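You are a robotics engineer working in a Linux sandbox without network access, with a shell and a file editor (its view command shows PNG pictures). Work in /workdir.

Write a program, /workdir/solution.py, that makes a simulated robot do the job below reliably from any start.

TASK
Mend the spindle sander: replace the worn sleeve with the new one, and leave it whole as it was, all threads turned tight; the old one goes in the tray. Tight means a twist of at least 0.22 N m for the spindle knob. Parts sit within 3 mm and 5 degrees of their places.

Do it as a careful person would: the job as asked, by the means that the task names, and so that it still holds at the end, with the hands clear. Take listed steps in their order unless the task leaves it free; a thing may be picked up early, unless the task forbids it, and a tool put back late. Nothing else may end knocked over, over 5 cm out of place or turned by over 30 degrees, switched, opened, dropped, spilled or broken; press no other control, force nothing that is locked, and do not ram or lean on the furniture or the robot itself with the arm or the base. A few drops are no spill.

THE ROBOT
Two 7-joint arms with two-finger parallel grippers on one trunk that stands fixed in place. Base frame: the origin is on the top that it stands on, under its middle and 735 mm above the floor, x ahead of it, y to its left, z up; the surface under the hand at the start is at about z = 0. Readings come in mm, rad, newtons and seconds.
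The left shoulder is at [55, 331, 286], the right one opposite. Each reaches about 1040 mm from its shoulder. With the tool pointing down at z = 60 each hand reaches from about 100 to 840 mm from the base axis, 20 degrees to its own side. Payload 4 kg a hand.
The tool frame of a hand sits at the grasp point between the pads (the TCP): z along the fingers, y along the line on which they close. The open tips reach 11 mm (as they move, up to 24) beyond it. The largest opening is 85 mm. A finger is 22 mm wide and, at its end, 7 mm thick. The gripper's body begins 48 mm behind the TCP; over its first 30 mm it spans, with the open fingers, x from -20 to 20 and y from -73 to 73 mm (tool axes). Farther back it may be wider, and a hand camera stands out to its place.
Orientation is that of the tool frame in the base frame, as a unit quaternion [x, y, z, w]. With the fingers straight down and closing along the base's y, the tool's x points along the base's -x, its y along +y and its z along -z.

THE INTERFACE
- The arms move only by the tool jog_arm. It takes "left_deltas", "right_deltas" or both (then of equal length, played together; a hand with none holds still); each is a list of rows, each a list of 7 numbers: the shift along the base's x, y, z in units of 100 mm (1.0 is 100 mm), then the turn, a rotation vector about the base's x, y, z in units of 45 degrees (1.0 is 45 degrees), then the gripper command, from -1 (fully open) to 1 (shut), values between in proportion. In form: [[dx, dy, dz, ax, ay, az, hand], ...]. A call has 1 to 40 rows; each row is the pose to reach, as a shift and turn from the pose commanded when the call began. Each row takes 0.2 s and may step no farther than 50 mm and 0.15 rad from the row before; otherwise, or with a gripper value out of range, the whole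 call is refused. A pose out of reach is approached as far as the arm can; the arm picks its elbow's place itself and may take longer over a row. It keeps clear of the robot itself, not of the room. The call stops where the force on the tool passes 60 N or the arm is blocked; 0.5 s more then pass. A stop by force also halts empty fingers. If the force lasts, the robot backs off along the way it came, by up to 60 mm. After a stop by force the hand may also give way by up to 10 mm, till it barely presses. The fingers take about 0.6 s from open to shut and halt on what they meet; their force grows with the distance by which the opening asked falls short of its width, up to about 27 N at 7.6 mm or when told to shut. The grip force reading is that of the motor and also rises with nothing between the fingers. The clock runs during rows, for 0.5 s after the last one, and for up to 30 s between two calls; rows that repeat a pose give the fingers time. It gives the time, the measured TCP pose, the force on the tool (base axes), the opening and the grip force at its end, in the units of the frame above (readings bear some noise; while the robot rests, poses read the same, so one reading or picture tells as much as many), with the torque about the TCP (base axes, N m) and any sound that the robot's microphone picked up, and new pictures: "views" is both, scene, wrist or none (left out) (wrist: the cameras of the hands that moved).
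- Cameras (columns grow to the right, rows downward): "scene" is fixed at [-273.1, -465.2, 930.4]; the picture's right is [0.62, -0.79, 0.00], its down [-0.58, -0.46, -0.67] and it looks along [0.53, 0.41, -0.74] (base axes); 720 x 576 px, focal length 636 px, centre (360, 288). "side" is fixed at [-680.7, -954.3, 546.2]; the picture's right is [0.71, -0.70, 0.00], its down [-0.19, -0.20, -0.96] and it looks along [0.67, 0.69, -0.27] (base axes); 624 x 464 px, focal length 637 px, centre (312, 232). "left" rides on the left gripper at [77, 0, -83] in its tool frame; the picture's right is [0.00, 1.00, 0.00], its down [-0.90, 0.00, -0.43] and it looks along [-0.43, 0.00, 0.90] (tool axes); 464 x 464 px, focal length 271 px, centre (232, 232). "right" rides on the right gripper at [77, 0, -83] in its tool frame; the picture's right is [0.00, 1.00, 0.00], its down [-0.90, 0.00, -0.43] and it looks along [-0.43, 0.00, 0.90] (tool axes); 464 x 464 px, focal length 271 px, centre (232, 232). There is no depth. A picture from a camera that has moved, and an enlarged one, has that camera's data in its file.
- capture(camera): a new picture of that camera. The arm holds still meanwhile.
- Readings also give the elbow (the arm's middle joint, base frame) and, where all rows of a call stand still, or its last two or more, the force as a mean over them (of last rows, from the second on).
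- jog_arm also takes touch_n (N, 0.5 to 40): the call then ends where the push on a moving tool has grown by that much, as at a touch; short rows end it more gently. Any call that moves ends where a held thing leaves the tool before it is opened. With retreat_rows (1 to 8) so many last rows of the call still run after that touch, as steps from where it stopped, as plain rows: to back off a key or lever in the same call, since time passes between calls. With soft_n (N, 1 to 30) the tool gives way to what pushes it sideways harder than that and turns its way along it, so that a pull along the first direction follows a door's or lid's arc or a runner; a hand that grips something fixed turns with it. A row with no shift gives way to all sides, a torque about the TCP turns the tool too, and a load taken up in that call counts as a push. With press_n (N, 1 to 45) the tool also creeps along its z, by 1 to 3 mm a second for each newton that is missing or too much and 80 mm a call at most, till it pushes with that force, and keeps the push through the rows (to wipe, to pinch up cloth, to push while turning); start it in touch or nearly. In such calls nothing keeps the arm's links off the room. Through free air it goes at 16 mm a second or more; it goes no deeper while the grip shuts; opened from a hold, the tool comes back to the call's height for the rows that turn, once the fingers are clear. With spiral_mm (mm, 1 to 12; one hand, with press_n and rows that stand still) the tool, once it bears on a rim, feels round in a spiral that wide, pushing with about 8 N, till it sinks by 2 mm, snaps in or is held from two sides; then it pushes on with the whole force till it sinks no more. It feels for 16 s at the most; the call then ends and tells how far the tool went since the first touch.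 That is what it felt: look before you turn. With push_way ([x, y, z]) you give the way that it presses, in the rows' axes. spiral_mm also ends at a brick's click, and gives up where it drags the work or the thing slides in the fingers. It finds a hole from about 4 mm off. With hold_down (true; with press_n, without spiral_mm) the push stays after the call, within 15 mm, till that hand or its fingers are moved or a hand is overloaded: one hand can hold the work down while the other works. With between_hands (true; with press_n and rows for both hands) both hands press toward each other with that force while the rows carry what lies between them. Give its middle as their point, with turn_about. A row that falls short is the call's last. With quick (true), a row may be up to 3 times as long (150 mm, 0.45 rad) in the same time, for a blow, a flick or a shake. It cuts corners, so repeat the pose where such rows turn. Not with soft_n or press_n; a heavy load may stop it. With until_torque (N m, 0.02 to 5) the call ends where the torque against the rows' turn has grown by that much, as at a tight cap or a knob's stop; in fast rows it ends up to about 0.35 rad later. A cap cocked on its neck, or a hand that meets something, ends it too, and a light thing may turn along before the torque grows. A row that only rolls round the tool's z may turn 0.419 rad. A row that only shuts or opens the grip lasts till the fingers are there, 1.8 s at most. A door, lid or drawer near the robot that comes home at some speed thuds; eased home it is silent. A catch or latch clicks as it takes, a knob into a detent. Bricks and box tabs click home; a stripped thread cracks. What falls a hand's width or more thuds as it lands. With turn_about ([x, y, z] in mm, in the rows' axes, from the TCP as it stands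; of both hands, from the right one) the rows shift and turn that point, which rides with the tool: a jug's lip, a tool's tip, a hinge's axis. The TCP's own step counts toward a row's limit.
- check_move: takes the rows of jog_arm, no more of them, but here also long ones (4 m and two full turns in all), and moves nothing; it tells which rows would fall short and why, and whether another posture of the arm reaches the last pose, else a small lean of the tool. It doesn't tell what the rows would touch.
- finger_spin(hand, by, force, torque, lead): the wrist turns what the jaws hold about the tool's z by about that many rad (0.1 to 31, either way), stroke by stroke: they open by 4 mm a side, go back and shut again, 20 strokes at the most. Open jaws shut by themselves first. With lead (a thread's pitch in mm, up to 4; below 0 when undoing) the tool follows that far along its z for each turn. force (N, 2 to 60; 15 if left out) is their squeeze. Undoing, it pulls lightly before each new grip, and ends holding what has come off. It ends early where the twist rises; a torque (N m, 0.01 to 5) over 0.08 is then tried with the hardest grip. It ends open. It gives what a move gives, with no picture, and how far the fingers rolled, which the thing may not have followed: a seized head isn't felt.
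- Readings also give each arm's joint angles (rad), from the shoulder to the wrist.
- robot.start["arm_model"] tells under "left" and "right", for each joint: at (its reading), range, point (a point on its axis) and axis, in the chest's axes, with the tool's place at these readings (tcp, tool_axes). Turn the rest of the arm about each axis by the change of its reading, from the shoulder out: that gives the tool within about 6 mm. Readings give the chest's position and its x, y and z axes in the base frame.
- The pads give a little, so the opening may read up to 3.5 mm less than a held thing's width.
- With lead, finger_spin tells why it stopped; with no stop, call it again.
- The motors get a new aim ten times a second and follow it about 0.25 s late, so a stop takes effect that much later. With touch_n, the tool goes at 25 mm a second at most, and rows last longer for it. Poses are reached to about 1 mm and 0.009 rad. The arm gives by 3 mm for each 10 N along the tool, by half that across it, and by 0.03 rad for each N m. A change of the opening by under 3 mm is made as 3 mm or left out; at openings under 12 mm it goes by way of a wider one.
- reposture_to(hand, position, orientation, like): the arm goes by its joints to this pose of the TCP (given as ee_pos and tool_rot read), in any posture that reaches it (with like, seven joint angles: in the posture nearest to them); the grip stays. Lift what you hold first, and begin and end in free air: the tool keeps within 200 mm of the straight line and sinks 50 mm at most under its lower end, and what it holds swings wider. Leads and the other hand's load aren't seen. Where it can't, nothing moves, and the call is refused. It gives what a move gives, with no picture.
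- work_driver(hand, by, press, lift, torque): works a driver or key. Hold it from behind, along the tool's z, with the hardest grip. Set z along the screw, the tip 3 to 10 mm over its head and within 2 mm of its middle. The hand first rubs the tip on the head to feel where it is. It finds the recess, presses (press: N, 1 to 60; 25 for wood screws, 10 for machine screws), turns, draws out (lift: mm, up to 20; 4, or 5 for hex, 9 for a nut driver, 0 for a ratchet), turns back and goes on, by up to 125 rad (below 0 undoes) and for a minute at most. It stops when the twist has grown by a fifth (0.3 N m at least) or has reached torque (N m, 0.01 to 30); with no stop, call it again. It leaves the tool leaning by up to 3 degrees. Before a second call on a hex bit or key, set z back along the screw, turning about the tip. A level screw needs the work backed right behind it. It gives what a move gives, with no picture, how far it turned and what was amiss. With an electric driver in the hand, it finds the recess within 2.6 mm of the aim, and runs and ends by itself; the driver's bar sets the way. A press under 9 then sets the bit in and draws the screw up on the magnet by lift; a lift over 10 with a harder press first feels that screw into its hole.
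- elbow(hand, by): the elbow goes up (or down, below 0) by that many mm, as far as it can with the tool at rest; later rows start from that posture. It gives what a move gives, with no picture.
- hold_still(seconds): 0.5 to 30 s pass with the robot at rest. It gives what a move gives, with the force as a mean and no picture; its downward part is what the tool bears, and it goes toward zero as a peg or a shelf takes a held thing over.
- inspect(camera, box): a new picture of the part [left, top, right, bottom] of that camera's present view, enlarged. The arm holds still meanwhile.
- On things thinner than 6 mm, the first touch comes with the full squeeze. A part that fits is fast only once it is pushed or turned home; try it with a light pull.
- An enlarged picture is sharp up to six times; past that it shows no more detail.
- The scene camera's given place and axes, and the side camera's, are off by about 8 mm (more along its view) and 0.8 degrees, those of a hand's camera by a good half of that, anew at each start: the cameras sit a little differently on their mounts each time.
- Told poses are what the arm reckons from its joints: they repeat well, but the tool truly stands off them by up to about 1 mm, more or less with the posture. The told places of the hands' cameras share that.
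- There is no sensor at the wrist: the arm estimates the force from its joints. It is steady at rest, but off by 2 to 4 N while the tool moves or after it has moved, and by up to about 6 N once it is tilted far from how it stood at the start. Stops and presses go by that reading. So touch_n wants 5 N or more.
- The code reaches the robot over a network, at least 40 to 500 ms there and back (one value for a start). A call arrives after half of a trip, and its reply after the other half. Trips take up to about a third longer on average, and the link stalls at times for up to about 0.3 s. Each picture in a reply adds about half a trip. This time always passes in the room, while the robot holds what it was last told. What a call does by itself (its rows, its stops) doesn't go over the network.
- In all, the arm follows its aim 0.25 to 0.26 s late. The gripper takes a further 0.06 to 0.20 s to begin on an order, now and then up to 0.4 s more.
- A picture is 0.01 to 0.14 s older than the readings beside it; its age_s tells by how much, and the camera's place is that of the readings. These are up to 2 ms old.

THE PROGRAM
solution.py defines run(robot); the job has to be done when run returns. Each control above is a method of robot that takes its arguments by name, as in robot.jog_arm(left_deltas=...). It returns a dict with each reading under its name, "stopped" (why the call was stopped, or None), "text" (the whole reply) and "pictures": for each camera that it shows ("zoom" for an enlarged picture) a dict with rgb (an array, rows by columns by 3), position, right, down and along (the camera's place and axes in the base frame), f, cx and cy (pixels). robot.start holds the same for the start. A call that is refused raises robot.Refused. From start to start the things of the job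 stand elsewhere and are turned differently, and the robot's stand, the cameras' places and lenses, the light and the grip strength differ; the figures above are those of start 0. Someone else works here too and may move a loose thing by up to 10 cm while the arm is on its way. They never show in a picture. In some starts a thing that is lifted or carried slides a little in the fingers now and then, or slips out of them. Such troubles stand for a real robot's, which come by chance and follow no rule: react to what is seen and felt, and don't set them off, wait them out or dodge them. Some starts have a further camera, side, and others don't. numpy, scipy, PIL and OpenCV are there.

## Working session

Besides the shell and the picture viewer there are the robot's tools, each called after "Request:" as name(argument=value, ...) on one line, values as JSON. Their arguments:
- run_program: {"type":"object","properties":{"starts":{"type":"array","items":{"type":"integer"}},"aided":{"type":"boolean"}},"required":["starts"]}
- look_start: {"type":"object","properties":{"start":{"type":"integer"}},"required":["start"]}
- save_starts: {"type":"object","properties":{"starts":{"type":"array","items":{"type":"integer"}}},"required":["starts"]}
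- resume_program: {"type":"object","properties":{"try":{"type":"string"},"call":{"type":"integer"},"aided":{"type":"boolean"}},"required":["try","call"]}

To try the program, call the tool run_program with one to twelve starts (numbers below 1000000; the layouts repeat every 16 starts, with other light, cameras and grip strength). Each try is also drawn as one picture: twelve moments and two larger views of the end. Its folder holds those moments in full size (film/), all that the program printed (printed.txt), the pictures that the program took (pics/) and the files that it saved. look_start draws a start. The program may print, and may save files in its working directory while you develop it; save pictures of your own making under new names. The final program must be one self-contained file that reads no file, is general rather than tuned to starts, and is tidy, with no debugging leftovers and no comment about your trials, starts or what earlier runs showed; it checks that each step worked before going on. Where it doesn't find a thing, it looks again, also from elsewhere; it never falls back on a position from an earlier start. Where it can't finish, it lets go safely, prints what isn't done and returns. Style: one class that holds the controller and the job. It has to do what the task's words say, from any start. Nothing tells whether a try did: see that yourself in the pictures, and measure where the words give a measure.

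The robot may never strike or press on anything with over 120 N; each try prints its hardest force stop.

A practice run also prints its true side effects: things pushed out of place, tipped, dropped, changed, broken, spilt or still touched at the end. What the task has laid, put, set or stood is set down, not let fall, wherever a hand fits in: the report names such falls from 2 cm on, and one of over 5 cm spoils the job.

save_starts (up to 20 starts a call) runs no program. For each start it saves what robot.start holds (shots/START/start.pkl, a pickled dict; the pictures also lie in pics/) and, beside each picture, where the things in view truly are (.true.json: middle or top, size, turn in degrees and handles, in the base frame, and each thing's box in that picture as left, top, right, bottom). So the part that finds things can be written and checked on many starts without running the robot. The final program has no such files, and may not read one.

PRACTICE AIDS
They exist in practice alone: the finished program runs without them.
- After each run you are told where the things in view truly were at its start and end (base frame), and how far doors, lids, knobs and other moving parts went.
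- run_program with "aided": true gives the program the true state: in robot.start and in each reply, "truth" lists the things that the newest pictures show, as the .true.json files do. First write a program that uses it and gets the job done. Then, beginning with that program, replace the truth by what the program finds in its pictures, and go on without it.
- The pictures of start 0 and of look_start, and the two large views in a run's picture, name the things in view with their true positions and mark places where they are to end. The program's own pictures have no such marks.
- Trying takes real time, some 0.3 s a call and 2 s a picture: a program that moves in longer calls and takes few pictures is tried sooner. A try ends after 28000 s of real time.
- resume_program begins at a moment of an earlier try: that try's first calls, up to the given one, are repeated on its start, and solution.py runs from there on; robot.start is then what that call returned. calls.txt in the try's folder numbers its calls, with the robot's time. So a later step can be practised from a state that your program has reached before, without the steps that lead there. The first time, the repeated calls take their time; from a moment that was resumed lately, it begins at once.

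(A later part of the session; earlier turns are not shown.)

```bash
cd /workdir; cat dev/b.sh; sh dev/b.sh final; wc solution.py; python3 -c "import ast;ast.parse(open('solution.py').read())"; ls dev | head -100
```

```text
cd /workdir/dev; cat geo.py shapes.py consts.py motion.py vision.py job.py $( [ "$1" = final ] || echo spy.py $1 ) > ../solution.py
 1497 10497 84751 solution.py
b.sh
cal.pkl
cal0.npy
cal2.pkl
cols.pkl
consts.py
d1.py
d2.py
drop.py
ed.py
ev.py
evd.sh
exp_head.py
geo.py
geo_old.py
job.py
l1.py
l2.py
l3.py
l4.py
l5.py
l6.py
lg.sh
m1.py
m10.py
m2.py
m3.py
m4.py
m5.py
m6.py
m7.py
m8.py
m9.py
mock.py
motion.py
old
r1.py
r2.py
r3.py
r4.py
r5.py
r6.py
r7.py
r8.py
rec.py
rp.py
shapes.py
shapes_old.py
spy.py
tri.py
truthdev.py
v1.py
v2.py
v3.py
v4.py
vision.py
x1.py
```

```bash
cd /workdir; sed -n 1,420p solution.py
```

```text
"""Replaces the worn sleeve of a spindle sander.

The right hand takes off the guard, the knob, the collar and the washer, puts the worn sleeve in the tray, and puts
the new sleeve and the other parts on. Things are found by fitting their outlines to the pictures of that hand's
camera, and they are seated by feel. Lengths are in mm; a pose is a 4 x 4 matrix in the base frame.
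"""
import contextlib
import itertools

import cv2
import numpy as np
from scipy.spatial.transform import Rotation

UP = np.array([0.0, 0.0, 1.0])
DOWN = np.diag([-1.0, 1.0, -1.0])  # the axes of a tool whose fingers point down


# ---------------------------------------------------------------------- poses

def rotation(vector):
    return cv2.Rodrigues(np.asarray(vector, float))[0]


def about(axis, degrees):
    return rotation(axis / (np.linalg.norm(axis) + 1e-9) * np.radians(degrees))


def turn_between(a, b):
    """The rotation vector that takes the orientation of pose a to that of pose b."""
    return Rotation.from_matrix(b[..., :3, :3] @ a[..., :3, :3].swapaxes(-1, -2)).as_rotvec()


def frame(origin=(0, 0, 0), yaw=0.0, axes=np.eye(3)):
    pose = np.eye(4)
    pose[:3, :3] = rotation(UP * np.radians(yaw)) @ axes
    pose[:3, 3] = origin
    return pose


def mapped(pose, points):
    """The points, moved by the pose or by each of a stack of poses."""
    origin = pose[:, None, :3, 3] if pose.ndim > 2 else pose[:3, 3]
    return np.asarray(points, float) @ pose[..., :3, :3].swapaxes(-1, -2) + origin


def local(pose, points):
    """The points in the pose's own frame."""
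    return (np.asarray(points, float) - pose[:3, 3]) @ pose[:3, :3]


def shifted(pose, shift):
    return frame(shift) @ pose


def turned(pose, vector, pivot):
    return frame(pivot, axes=rotation(vector)) @ frame(-np.asarray(pivot, float)) @ pose


def line(start, end):
    """Poses in short steps on the straight way from start to end."""
    shift, turn = (end - start)[:3, 3], turn_between(start, end)
    count = int(max(np.linalg.norm(shift) / ROW_SHIFT, np.linalg.norm(turn) / ROW_TURN)) + 1
    shares = np.arange(1, count + 1) / count
    return [shifted(turned(start, turn * share, start[:3, 3]), shift * share) for share in shares]


def heading(pose):
    return np.degrees(np.arctan2(pose[1, 0], pose[0, 0]))


def tilt(pose):
    return np.degrees(np.arccos(np.clip(pose[2, 2], -1, 1)))


# ---------------------------------------------------------------------- shapes

def lattice(*ranges):
    """All combinations of the values in the ranges, as rows."""
    return np.stack(np.meshgrid(*ranges, indexing="ij"), -1).reshape(-1, len(ranges)).astype(float)


def circle(radius, corners=40, lobe=0.0, centre=(0, 0), arc=(0, 360)):
    """Points on a circle or an arc of it; with lobe, on a star of five round lobes."""
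    angle = np.radians(np.linspace(*arc, corners, endpoint=arc[1] - arc[0] < 360))
    return np.c_[np.cos(angle), np.sin(angle)] * (radius + lobe * np.cos(5 * angle))[:, None] + centre


def rectangle(x0, x1, y0, y1):
    return np.array([[x0, y0], [x1, y0], [x1, y1], [x0, y1]], float)


def block(x0, x1, y0, y1, z0, z1):
    """A solid is (round, pose, half sizes): a box, or a cylinder along its z."""
    low, high = np.array([x0, y0, z0], float), np.array([x1, y1, z1], float)
    return False, frame((low + high) / 2), np.abs(high - low) / 2


def rod(radius, start, end):
    """The cylinder from start to end."""
    start, end = np.array(start, float), np.array(end, float)
    length = np.linalg.norm(end - start)
    z = (end - start) / length
    x = np.cross(z, np.eye(3)[np.argmin(np.abs(z))])
    x /= np.linalg.norm(x)
    return True, frame((start + end) / 2, axes=np.c_[x, np.cross(z, x), z]), np.array([radius, radius, length / 2])


def post(radius, z0, z1, x=0.0, y=0.0):
    """An upright cylinder."""
    return rod(radius, (x, y, z0), (x, y, z1))


def placed(pose, solids):
    return [(is_round, pose @ own, half) for is_round, own, half in solids]


def distance(solid, points):
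    """How far the points lie outside the solid; inside, that is negative."""
    is_round, pose, half = solid
    p = np.abs(local(pose, points))
    gap = np.stack([np.hypot(p[..., 0], p[..., 1]), p[..., 2]], -1) - half[1:] if is_round else p - half
    return np.linalg.norm(np.maximum(gap, 0), axis=-1) + np.minimum(gap.max(-1), 0)


def gaps(clouds, solids, most=25.0):
    """For each cloud of points its least distance from the solids, up to most."""
    gap, middle = np.full(len(clouds), most), clouds.mean(1)
    spread = np.linalg.norm(clouds - middle[:, None], axis=-1).max(1)
    for solid in solids:
        near = distance(solid, middle) - spread < gap
        if near.any():
            gap[near] = np.minimum(gap[near], distance(solid, clouds[near]).min(1))
    return gap


def hidden(solids, points, eye, grow=0.0):
    """Which of the points lie behind any of the solids, seen from the eye."""
    is_round, poses, half = (np.array(part) for part in zip(*solids))
    half = half[:, None] + grow
    start = (eye - poses[:, None, :3, 3]) @ poses[:, :3, :3]
    ray = (points - eye) @ poses[:, :3, :3] + 1e-9
    a, b = (-half - start) / ray, (half - start) / ray
    enter, leave = np.minimum(a, b).max(-1), np.maximum(a, b).min(-1)
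    square = (ray[..., :2] ** 2).sum(-1)
    middle = -(ray * start)[..., :2].sum(-1) / square
    root = np.sqrt(np.maximum(middle ** 2 - ((start[..., :2] ** 2).sum(-1) - half[..., 0] ** 2) / square, 0))
    root[~is_round] = np.inf
    enter, leave = np.maximum(enter, middle - root), np.minimum(leave, middle + root)
    return ((enter < leave) & (enter < 0.98) & (leave > 0)).any(0)


def skin(solids, step):
    """Points that cover the surface of the solids."""
    points = []
    for is_round, pose, half in solids:
        grid = np.stack(np.meshgrid(*[np.linspace(-1, 1, int(2 * h / step) + 2) for h in half]), -1).reshape(-1, 3)
        grid = grid[np.abs(grid).max(1) > 0.999]
        if is_round:
            grid[:, :2] *= (np.abs(grid[:, :2]).max(1) / (np.hypot(*grid[:, :2].T) + 1e-9))[:, None]
        points.append(mapped(pose, grid * half))
    return np.vstack(points)


def edges(outline, z0, z1, step=3.0, hole=False):
    """Samples on the edges of an upright prism; a row is point, tangent and the normals of the two faces."""
    corner = np.c_[outline, np.zeros(len(outline))]
    side = np.roll(corner, -1, 0) - corner
    length = np.linalg.norm(side, axis=1)
    along = side / length[:, None]
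    normal = np.cross(along, UP) * (-1 if hole else 1)
    rows = []
    for i in range(len(corner)):
        count = max(1, round(length[i] / step))
        for share in (np.arange(count) + 0.5) / count:
            point = corner[i] + share * side[i]
            rows.append([point + UP * z1, along[i], UP, normal[i]])
            rows.append([point + UP * z0, along[i], -UP, normal[i]])
        count = 0 if hole else int((z1 - z0) / step)
        for share in (np.arange(count) + 0.5) / max(count, 1):
            rows.append([corner[i] + UP * (z0 + share * (z1 - z0)), UP, normal[i - 1], normal[i]])
    return np.array(rows)


def footing(points):
    """The middle of the bottom of the box round the points."""
    return (points.min(0) + points.max(0) * (1, 1, 0)) / (2, 2, 1)


def carried(pose, rows):
    """Edge samples, moved by the pose."""
    rows = rows @ pose[:3, :3].T
    rows[:, 0] += pose[:3, 3]
    return rows


# ---------------------------------------------------------------------- pictures

def project(view, camera, points):
    p = local(camera, points)
    return p[..., :2] / np.maximum(p[..., 2:], 1.0) * view["f"] + view["centre"]


def in_picture(view, pixels):
    return ((pixels > 4) & (pixels < np.array(view["image"].shape[1::-1]) - 5)).all(-1)


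def trace(view, camera, rows):
    """Where the edge samples lie in the picture, and there the directions along the edge and out of the thing."""
    pixels = project(view, camera, rows[:, 0])
    along = project(view, camera, rows[:, 0] + 0.1 * rows[:, 1]) - pixels
    along /= np.linalg.norm(along, axis=1, keepdims=True) + 1e-9
    across = along[:, ::-1] * (-1, 1)
    outward = project(view, camera, rows[:, 0] + 0.1 * (rows[:, 2] + rows[:, 3])) - pixels
    return pixels, along, across * np.copysign(1, (outward * across).sum(1, keepdims=True))


def sample(image, pixels):
    flat = pixels.reshape(-1, 2).astype(np.float32)
    count = len(flat)
    grid = np.resize(flat, (count // 500 + 1, 500, 2))
    values = cv2.remap(image, grid, None, cv2.INTER_LINEAR, borderMode=cv2.BORDER_REPLICATE)
    return values.reshape(-1, *image.shape[2:])[:count].reshape(*pixels.shape[:-1], *image.shape[2:])


def nearest_edges(view, pixels, along, across, reach):
    """The picture's best edge within reach across each pixel, and whether there is one."""
    steps = np.arange(-reach - 1, reach + 1.1, 0.5)
    cuts = pixels[:, None] + steps[:, None] * across[:, None]
    profile = sum(sample(view["image"], cuts + side * along[:, None]) for side in (-1, 0, 1)) / 3
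    slope, steps = np.linalg.norm(profile[:, 2:] - profile[:, :-2], axis=-1), steps[1:-1]
    best = np.argmax((slope * np.exp(-0.5 * (steps / reach) ** 2))[:, 1:-1], axis=1) + 1
    before, peak, after = (slope[np.arange(len(best)), best + side] for side in (-1, 0, 1))
    offset = steps[best] + np.clip(0.25 * (before - after) / np.minimum(before - 2 * peak + after, -1e-6), -0.5, 0.5)
    return pixels + across * offset[:, None], (peak > FAINT_EDGE) & (peak >= np.maximum(before, after))


# ---------------------------------------------------------------------- the hand and the things

def tip_reach(opening):
    """How far the fingertips reach beyond the TCP at that opening."""
    return 24 - 57 * (1 - np.sqrt(1 - ((opening / 2 - 6) / 57) ** 2))


def hand_solids(opening):
    """The gripper in its tool frame; the first seven solids are those that its camera can see."""
    half, tip = opening / 2, tip_reach(opening)
    fingers = [block(-x, x, side * (half + y0), side * (half + y1), tip - z0, tip - z1) for side in (-1, 1)
               for x, y0, y1, z0, z1 in ((11, 0, 7, 38, 0), (11, 7, 13, 38, 5), (19, 1, 33, 66, 38))]
    body = [block(-19, 19, -72, 72, -98, -48), post(39, -200, -92), block(-56, -30, -19, 19, -116, -74)]
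    camera = [block(58, 98, -14, 14, -122, -76), block(36, 84, -46, 46, -162, -136)]
    knuckles = [block(-19, 19, side * half * 0.75, side * half, -48, -28) for side in (-1, 1)]
    return fingers + body + camera + knuckles


def ring(radius, bore, height):
    """The entry in THINGS for a plain ring or tube."""
    return {"solids": [post(radius, 0, height)],
            "edges": np.vstack([edges(circle(radius), 0, height), edges(circle(bore, 24), 0, height, hole=True)]),
            "radius": radius, "height": height, "size": max(2 * radius, height), "period": 0}


# Each thing has its own frame, with z up from its foot. The sander's is on the bench under the spindle,
# with x toward the guard's pins; the bench and the wall behind it count among its solids.
PLATE, PINS = 104.5, 64.0  # half the plate's width; the pins' distance from the spindle
PLATE_TOP, PIN_TOP, DRUM_TOP, SPINDLE_TOP, TRAY_FLOOR = 32.0, 52.0, 112.0, 144.0, 6.0
BENCH = (-228.0, 256.0, -620.0, 520.0)
PITCH = 1.5
WALL = block(BENCH[1], 600, -2000, 2000, -60, 2000)
BOARD = frame((-96, 0, 0), axes=rotation((0, -np.radians(59), 0)))
ROOF = np.vstack([[[6.2, -25], [6.2, 25]], circle(20, 6, centre=(-70, 5), arc=(90, 180)),
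                  circle(20, 6, centre=(-70, -5), arc=(180, 270))])
HUB = edges(circle(11, 24), 0, 14)

# "grip" is the TCP's height over the foot and the width between the pads. "squeeze" is how much farther the fingers
# shut on a thing that their full force would press out of round. "seat" is the foot's place on the sander, "entry"
# the height at which it first meets its spindle, drum or pins. "period" is the turn after which it looks the same.
SLEEVE = {**ring(21.2, 19, 74.2), "grip": (69, 41), "squeeze": 4, "seat": (0, 0, 36), "entry": DRUM_TOP - 2}
THINGS = {
    "sander": {
        "solids": [block(-PLATE, PLATE, -PLATE, PLATE, 0, PLATE_TOP), block(*BENCH, -60, 0),
                   post(18.5, PLATE_TOP, DRUM_TOP), post(6, DRUM_TOP, SPINDLE_TOP), post(26, PLATE_TOP, 36),
                   block(PINS - 3, PINS + 3, -15, 15, 0, PIN_TOP), WALL],
        "edges": edges(rectangle(-PLATE, PLATE, -PLATE, PLATE), PLATE_TOP - 1, PLATE_TOP, 5)[::2]},
    "guard": {
        "solids": [block(-66, 6, -25, 25, 134, 137), block(-5, 5, -25, 25, 28, 134), block(-26, 26, -25, 25, 0, 28),
                   post(25, 134, 137, x=-65), block(-80, -5, -18, 18, 118, 134)],
        "edges": np.vstack([edges(ROOF, 134, 137), edges(rectangle(-5, 5, -25, 25), 28, 134, 5),
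                            edges(rectangle(-26, 26, -25, 25), 0, 28, 5)]),
        "radius": 36, "height": 137, "size": 137, "period": 360,
        "grip": (118, 50), "seat": (PINS, 0, PLATE_TOP), "entry": PIN_TOP},
    "knob": {
        "solids": [post(20, 14, 26), post(11, 0, 14)],
        "edges": np.vstack([edges(circle(17.75, 60, lobe=2.9), 14.3, 25.7), HUB[HUB[:, 0, 2] < 14],
                            edges(circle(7.3, 24), 0, 0, hole=True)[1::2], edges(circle(4.7, 24), 0, 0)[1::2]]),
        "radius": 20, "height": 26, "size": 40, "period": 72,
        "grip": (31, 39), "seat": (0, 0, 134), "entry": SPINDLE_TOP - 1},
    "collar": {**ring(12.8, 6.6, 14.2), "grip": (25.3, 26), "seat": (0, 0, 120), "entry": SPINDLE_TOP},
    "washer": {**ring(23, 6.6, 8.3), "grip": (22.7, 46), "seat": (0, 0, DRUM_TOP), "entry": SPINDLE_TOP},
    "worn sleeve": SLEEVE,
    "new sleeve": SLEEVE,
    "tray": {
        "solids": [block(-75, 75, -60, 60, 0, TRAY_FLOOR), block(-75, -69, -60, 60, 0, 35),
                   block(69, 75, -60, 60, 0, 35), block(-75, 75, -60, -54, 0, 35), block(-75, 75, 54, 60, 0, 35)],
        "edges": np.vstack([edges(rectangle(-75, 75, -60, 60), 0, 35, 6),
                            edges(rectangle(-69, 69, -54, 54), TRAY_FLOOR, 35, 6, hole=True)]),
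        "height": 35, "size": 150, "period": 180},
    "leaflet": {
        "solids": [*placed(BOARD, [block(0, 309, -210, 210, -12, 0), block(0, 190, -210, 210, -70, 0)]),
                   block(-10, 96, -210, 210, 0, 130)],
        "edges": carried(BOARD, edges(rectangle(0, 309, -210, 210), -1, 0, 10)[::2]),
        "height": 265, "size": 420, "period": 360},
}
GUARD_SEAT = frame(THINGS["guard"]["seat"])
WHOLE_SANDER = {
    "solids": THINGS["sander"]["solids"] + placed(GUARD_SEAT, THINGS["guard"]["solids"]) + [post(23, 36, 160)],
    "edges": np.vstack([THINGS["sander"]["edges"], carried(GUARD_SEAT, THINGS["guard"]["edges"])])}

# A colour is a range of log(red / green), log(blue / green) and log(green).
STEEL = ((-0.08, -0.22, -1.1), (0.11, 0.05, 0.2))
YELLOW = ((0.08, -4.0, -1.6), (0.45, -0.56, 0.2))
COLOURS = {"guard": YELLOW, "collar": YELLOW, "washer": STEEL, "leaflet": STEEL,
           "knob": ((-0.1, -0.25, -5.0), (0.14, 0.1, -0.95)),
           "new sleeve": ((0.45, -0.9, -4.0), (4.0, 0.15, 0.2)),
           "worn sleeve": ((0.04, -0.4, -1.5), (0.17, -0.17, -0.5)),
           "tray": ((0.05, -0.45, -0.7), (0.17, -0.2, 0.2))}
COLOUR_FRINGE = np.array([0.06, 0.08, 0.25], np.float32)

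# How a thing can come to rest: turns about its own z, then about its y, in degrees. The first is upright.
RESTS = {"guard": [(0, 0), (0, -64.5), (0, 90), (0, 100.4), (90, 90), (-90, 90), (0, 180)],
         "knob": [(0, 0), (0, 180), (18, 54.5), (54, 54.5), (18, 90), (54, 90)],
         "collar": [(0, 0), (0, 90)], "worn sleeve": [(0, 0), (0, 90)], "new sleeve": [(0, 0), (0, 90)]}
# How far from upright a thing may be let go and still rocks back onto its foot, in degrees.
ROCKS_BACK = {"guard": 14, "knob": 16, "collar": 30, "washer": 20, "new sleeve": 15, "worn sleeve": 15}
# The slants at which a thing can be laid on the way to standing up, in degrees.
HALFWAY = {"guard": [90], "knob": [54.5, 105]}
# Where else the pads may take a thing: the width, the line on which they close (None: any across its z), the points.
BY_ITS_ENDS = (74, (0, 0, 1), [(0, 0, 37)])
SITES = {"guard": [(50, (0, 1, 0), [(0, 0, 55), (0, 0, 85), (0, 0, 112), (-25, 0, 132), (-55, 0, 132)]),
                   (10, (1, 0, 0), lattice([0], (-10, 10), (55, 80)))],
         "knob": [(39, None, [(0, 0, 19), (0, 0, 15)])],
         "collar": [(26, None, [(0, 0, 7)]), (14, (0, 0, 1), [(0, 0, 7)])],
         "washer": [(46, None, [(0, 0, 6.5)])],
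         "worn sleeve": [(41, None, [(0, 0, 37)]), BY_ITS_ENDS],
         "new sleeve": [(41, None, [(0, 0, 17), (0, 0, 57)]), BY_ITS_ENDS]}

# ---------------------------------------------------------------------- the robot and how it works

# The robot's own mast and the feet of its arms. The arms keep in front of the mast.
STAND = [post(54, 0, 50, x=10), post(45, 50, 100, x=10), block(-125, 72, -30, 30, 88, 122),
         rod(22, (-15, 0, 115), (-175, 0, 900)), post(52, 0, 340, 60, 330), post(52, 0, 340, 60, -330),
         *placed(frame((-15, 0, 115), axes=rotation((0, -0.2, 0))), [block(-900, 0, -15, 15, -100, 900)])]
SHOULDER = np.array([60.0, -330.0, 286.0])
HOME = np.array([1.1, 0.3, 0, 1.4, 0, 1.4, 0])  # the right arm's posture from which others are solved
SWIVEL = np.array([0.7, 0, 1, 0, 0, 0, 0])  # the change of posture that swings its elbow
PARKED = (-1.0, 0.04, 0, 1.36, 0, 1.74)  # the left arm's posture, out of the way
LEVERS = np.array([550, 600, 400, 500, 330, 330, 100])  # about how far the hand goes for a rad of each joint
JOINT_MARGIN = np.array([0.2, 0.2, 0.2, 0.09, 0.2, 0.1, 0.25])
LINK_RADIUS = 48.0
MARGIN, ROOMY = 12.0, 25.0  # the room that a way needs, and beyond which more is no better
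ROW_SHIFT, ROW_TURN, ROLL_RATE = 12.0, 0.13, 0.2  # mm and rad for each row
PLAY = 19.0  # how much wider than a thing the fingers open
NARROW, PUSH = 14.0, 35.0  # the opening and the length of a push
TOUCH, FIRM = 7.0, (14.0, 14.0, 20.0)  # N, for a touch and for seating a part that sticks
TIGHT = 0.45  # N m
OFFSETS = [(0, 0), (0, 0), (2, 0), (-2, 0), (0, 2), (0, -2)]  # where a part that doesn't go on is tried next
UPRIGHT, STEEPEST = 8.0, 72.0  # degrees: the most tilt of a standing thing, the most lean of the hand

FAINT_EDGE, CLEAR_EDGE = 0.018, 0.1  # contrasts
PLAIN, SEEN, GLIMPSED, HINTED = 0.65, 0.5, 0.4, 0.23  # scores of a fitted outline
MOUNT_SPREAD = (9, 9, 0, 0, 0, 3, 5, 5, 5, 0.5, 0.5, 0.5)  # how far the sander and the camera's mount may be off
OVERHEAD = 240.0
# Where the hand looks from: first in the base frame, then as (point, heading) in the sander's.
FIRST_LOOKS = [(260, 50, 400), (220, 90, 440), (260, -60, 430), (200, 20, 440), (260, 50, 400)]
RING = [((20, 40, 300), -90), ((-20, -110, 330), -150), ((-10, 0, 290), -180), ((0, 0, 300), -255),
        ((10, 120, 340), -150), ((60, 0, 300), 0)]
WIDE_RING = [((60, 250, 280), -60), ((-20, 230, 300), -180), ((110, -20, 300), -250), ((100, -60, 330), 60),
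             ((-60, -130, 330), -270)]


class SanderMender:
    """Changes the sanding sleeve with the right hand, guided by that hand's camera.

    A step that goes amiss but can be tried again raises InterruptedError; one that can't, RuntimeError.
    """

    def __init__(self, robot):
        self.robot = robot
        self.reading = robot.start
        self.aim, self.opening = self.tool(), 85.0
        camera = robot.start["pictures"]["right"]
        axes = np.c_[camera["right"], camera["down"], camera["along"]]
        eye = frame(camera["position"], axes=Rotation.from_matrix(axes).as_matrix())
        self.mount = np.linalg.inv(self.tool()) @ eye
        self.place = {}  # the poses of the things that are known and not held
        self.last_seen = {}  # the points at which things were lost
        self.unseen = []  # solids that fill the room not yet looked at
        self.visited = []  # the tool poses gone for in this step of the job
        self.fitted = {"guard", "knob", "collar", "washer", "worn sleeve"}
        self.held = self.span = None  # the thing in the hand, and its width there
        self.in_hand = self.sighted = None  # its pose in the tool frame, as reckoned and as last seen
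        self.usual = None  # whether it is held by its usual grasp
        self.random = np.random.default_rng(0)

    # ------------------------------------------------------------------ the arms and the room round them

    def tool(self, hand="right"):
        axes = Rotation.from_quat(self.reading[hand + "_tool_rot"]).as_matrix()
        return frame(self.reading[hand + "_ee_pos"], axes=axes)

    def angles(self, hand="right"):
        return np.array(self.reading[hand + "_joint angles"], float)

    def kinematics(self, postures, hand="right"):
        """For each set of joint angles: the tool's pose, and each joint's point and axis."""
        model = self.robot.start["arm_model"][hand]
        points, axes = np.array(model["point"])[..., None], np.array(model["axis"])[..., None]
        turns = np.subtract(postures, model["at"])[..., None, None] * axes
        links = np.tile(np.eye(4), (len(postures), 7, 1, 1))
        links[..., :3, :3] = Rotation.from_rotvec(turns.reshape(-1, 3)).as_matrix().reshape(-1, 7, 3, 3)
        links[..., :3, 3:] = points - links[..., :3, :3] @ points
```

Request:
run_program(starts=[3009,3010,3011,3012])

```text
start 3009: the program ran to its end; ended at 692 s after 316 calls; force stops 0; side effects: none; picture: runs/050_start3009/film.png
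truly, at the start (base frame, mm): new sleeve middle [373.0, 42.0, 37.0], turned 23.0 degrees; drum washer middle [186.0, 32.0, 116.0], turned -97.0 degrees; brass collar middle [186.0, 32.0, 127.0], turned -97.0 degrees; spindle guard middle [218.0, 29.0, 101.0], turned -97.0 degrees; spindle knob middle [186.0, 32.0, 147.0], turned -97.0 degrees; worn sleeve middle [186.0, 32.0, 73.0], turned -97.0 degrees; worn tray top [268.0, 259.0, 6.0], turned -97.0 degrees; tray middle [268.0, 259.0, 18.0], turned -97.0 degrees; leaflet middle [251.0, -316.0, 133.0], turned -99.0 degrees
truly, at the end (base frame, mm): new sleeve middle [187.0, 33.0, 73.0], turned 2.0 degrees; drum washer middle [186.0, 32.0, 116.0], turned 99.0 degrees; brass collar middle [187.0, 32.0, 127.0], turned -157.0 degrees; spindle guard middle [218.0, 29.0, 101.0], turned -97.0 degrees; spindle knob middle [186.0, 32.0, 147.0], turned 48.0 degrees; worn sleeve middle [267.0, 260.0, 43.0], turned -96.0 degrees; worn tray top [268.0, 259.0, 6.0], turned -97.0 degrees; tray middle [268.0, 259.0, 18.0], turned -97.0 degrees; leaflet middle [251.0, -316.0, 133.0], turned -99.0 degrees

start 3010: the program ran to its end; ended at 769 s after 338 calls; force stops 0; side effects: none; picture: runs/050_start3010/film.png
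truly, at the start (base frame, mm): new sleeve middle [95.0, -88.0, 37.0], turned -84.0 degrees; drum washer middle [186.0, 132.0, 116.0], turned -97.0 degrees; brass collar middle [186.0, 132.0, 127.0], turned -97.0 degrees; spindle guard middle [218.0, 129.0, 101.0], turned -97.0 degrees; spindle knob middle [186.0, 132.0, 147.0], turned -97.0 degrees; worn sleeve middle [186.0, 132.0, 73.0], turned -97.0 degrees; worn tray top [268.0, 359.0, 6.0], turned -97.0 degrees; leaflet middle [279.0, -215.0, 133.0], turned -95.0 degrees; tray middle [268.0, 359.0, 18.0], turned -97.0 degrees
truly, at the end (base frame, mm): new sleeve middle [186.0, 132.0, 73.0], turned -91.0 degrees; drum washer middle [186.0, 132.0, 116.0], turned -95.0 degrees; brass collar middle [186.0, 132.0, 127.0], turned 173.0 degrees; spindle guard middle [219.0, 129.0, 101.0], turned -96.0 degrees; spindle knob middle [186.0, 132.0, 147.0], turned 153.0 degrees; worn sleeve middle [267.0, 359.0, 43.0], turned -97.0 degrees; worn tray top [268.0, 359.0, 6.0], turned -97.0 degrees; tray middle [268.0, 359.0, 18.0], turned -97.0 degrees; leaflet middle [279.0, -215.0, 133.0], turned -95.0 degrees

start 3011: the program ran to its end; ended at 686 s after 315 calls; force stops 0; side effects: none; picture: runs/050_start3011/film.png
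truly, at the start (base frame, mm): new sleeve middle [103.0, -82.0, 37.0], turned -6.0 degrees; drum washer middle [186.0, 132.0, 116.0], turned -97.0 degrees; brass collar middle [186.0, 132.0, 127.0], turned -97.0 degrees; spindle guard middle [218.0, 129.0, 101.0], turned -97.0 degrees; spindle knob middle [186.0, 132.0, 147.0], turned -97.0 degrees; worn sleeve middle [186.0, 132.0, 73.0], turned -97.0 degrees; worn tray top [268.0, 359.0, 6.0], turned -97.0 degrees; leaflet middle [292.0, -222.0, 133.0], turned -97.0 degrees; tray middle [268.0, 359.0, 18.0], turned -97.0 degrees
truly, at the end (base frame, mm): new sleeve middle [187.0, 131.0, 73.0], turned -28.0 degrees; drum washer middle [186.0, 132.0, 116.0], turned 173.0 degrees; brass collar middle [186.0, 132.0, 127.0], turned 173.0 degrees; spindle guard middle [218.0, 128.0, 101.0], turned -96.0 degrees; spindle knob middle [186.0, 132.0, 147.0], turned 144.0 degrees; worn sleeve middle [267.0, 359.0, 43.0], turned -97.0 degrees; worn tray top [268.0, 359.0, 6.0], turned -97.0 degrees; tray middle [268.0, 359.0, 18.0], turned -97.0 degrees; leaflet middle [292.0, -222.0, 133.0], turned -97.0 degrees

start 3012: the program ran to its end; ended at 650 s after 315 calls; force stops 0; side effects: none; picture: runs/050_start3012/film.png
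truly, at the start (base frame, mm): new sleeve middle [51.0, -113.0, 37.0], turned -177.0 degrees; drum washer middle [186.0, 32.0, 116.0], turned -97.0 degrees; brass collar middle [186.0, 32.0, 127.0], turned -97.0 degrees; spindle guard middle [218.0, 29.0, 101.0], turned -97.0 degrees; spindle knob middle [186.0, 32.0, 147.0], turned -97.0 degrees; worn sleeve middle [186.0, 32.0, 73.0], turned -97.0 degrees; worn tray top [268.0, 259.0, 6.0], turned -97.0 degrees; tray middle [268.0, 259.0, 18.0], turned -97.0 degrees; leaflet middle [278.0, -326.0, 133.0], turned -95.0 degrees
truly, at the end (base frame, mm): new sleeve middle [186.0, 32.0, 73.0], turned -168.0 degrees; drum washer middle [187.0, 32.0, 116.0], turned -37.0 degrees; brass collar middle [187.0, 33.0, 127.0], turned -67.0 degrees; spindle guard middle [218.0, 28.0, 101.0], turned -96.0 degrees; spindle knob middle [186.0, 32.0, 147.0], turned 41.0 degrees; worn sleeve middle [267.0, 259.0, 43.0], turned -126.0 degrees; worn tray top [268.0, 259.0, 6.0], turned -97.0 degrees; tray middle [268.0, 259.0, 18.0], turned -97.0 degrees; leaflet middle [278.0, -326.0, 133.0], turned -95.0 degrees
```

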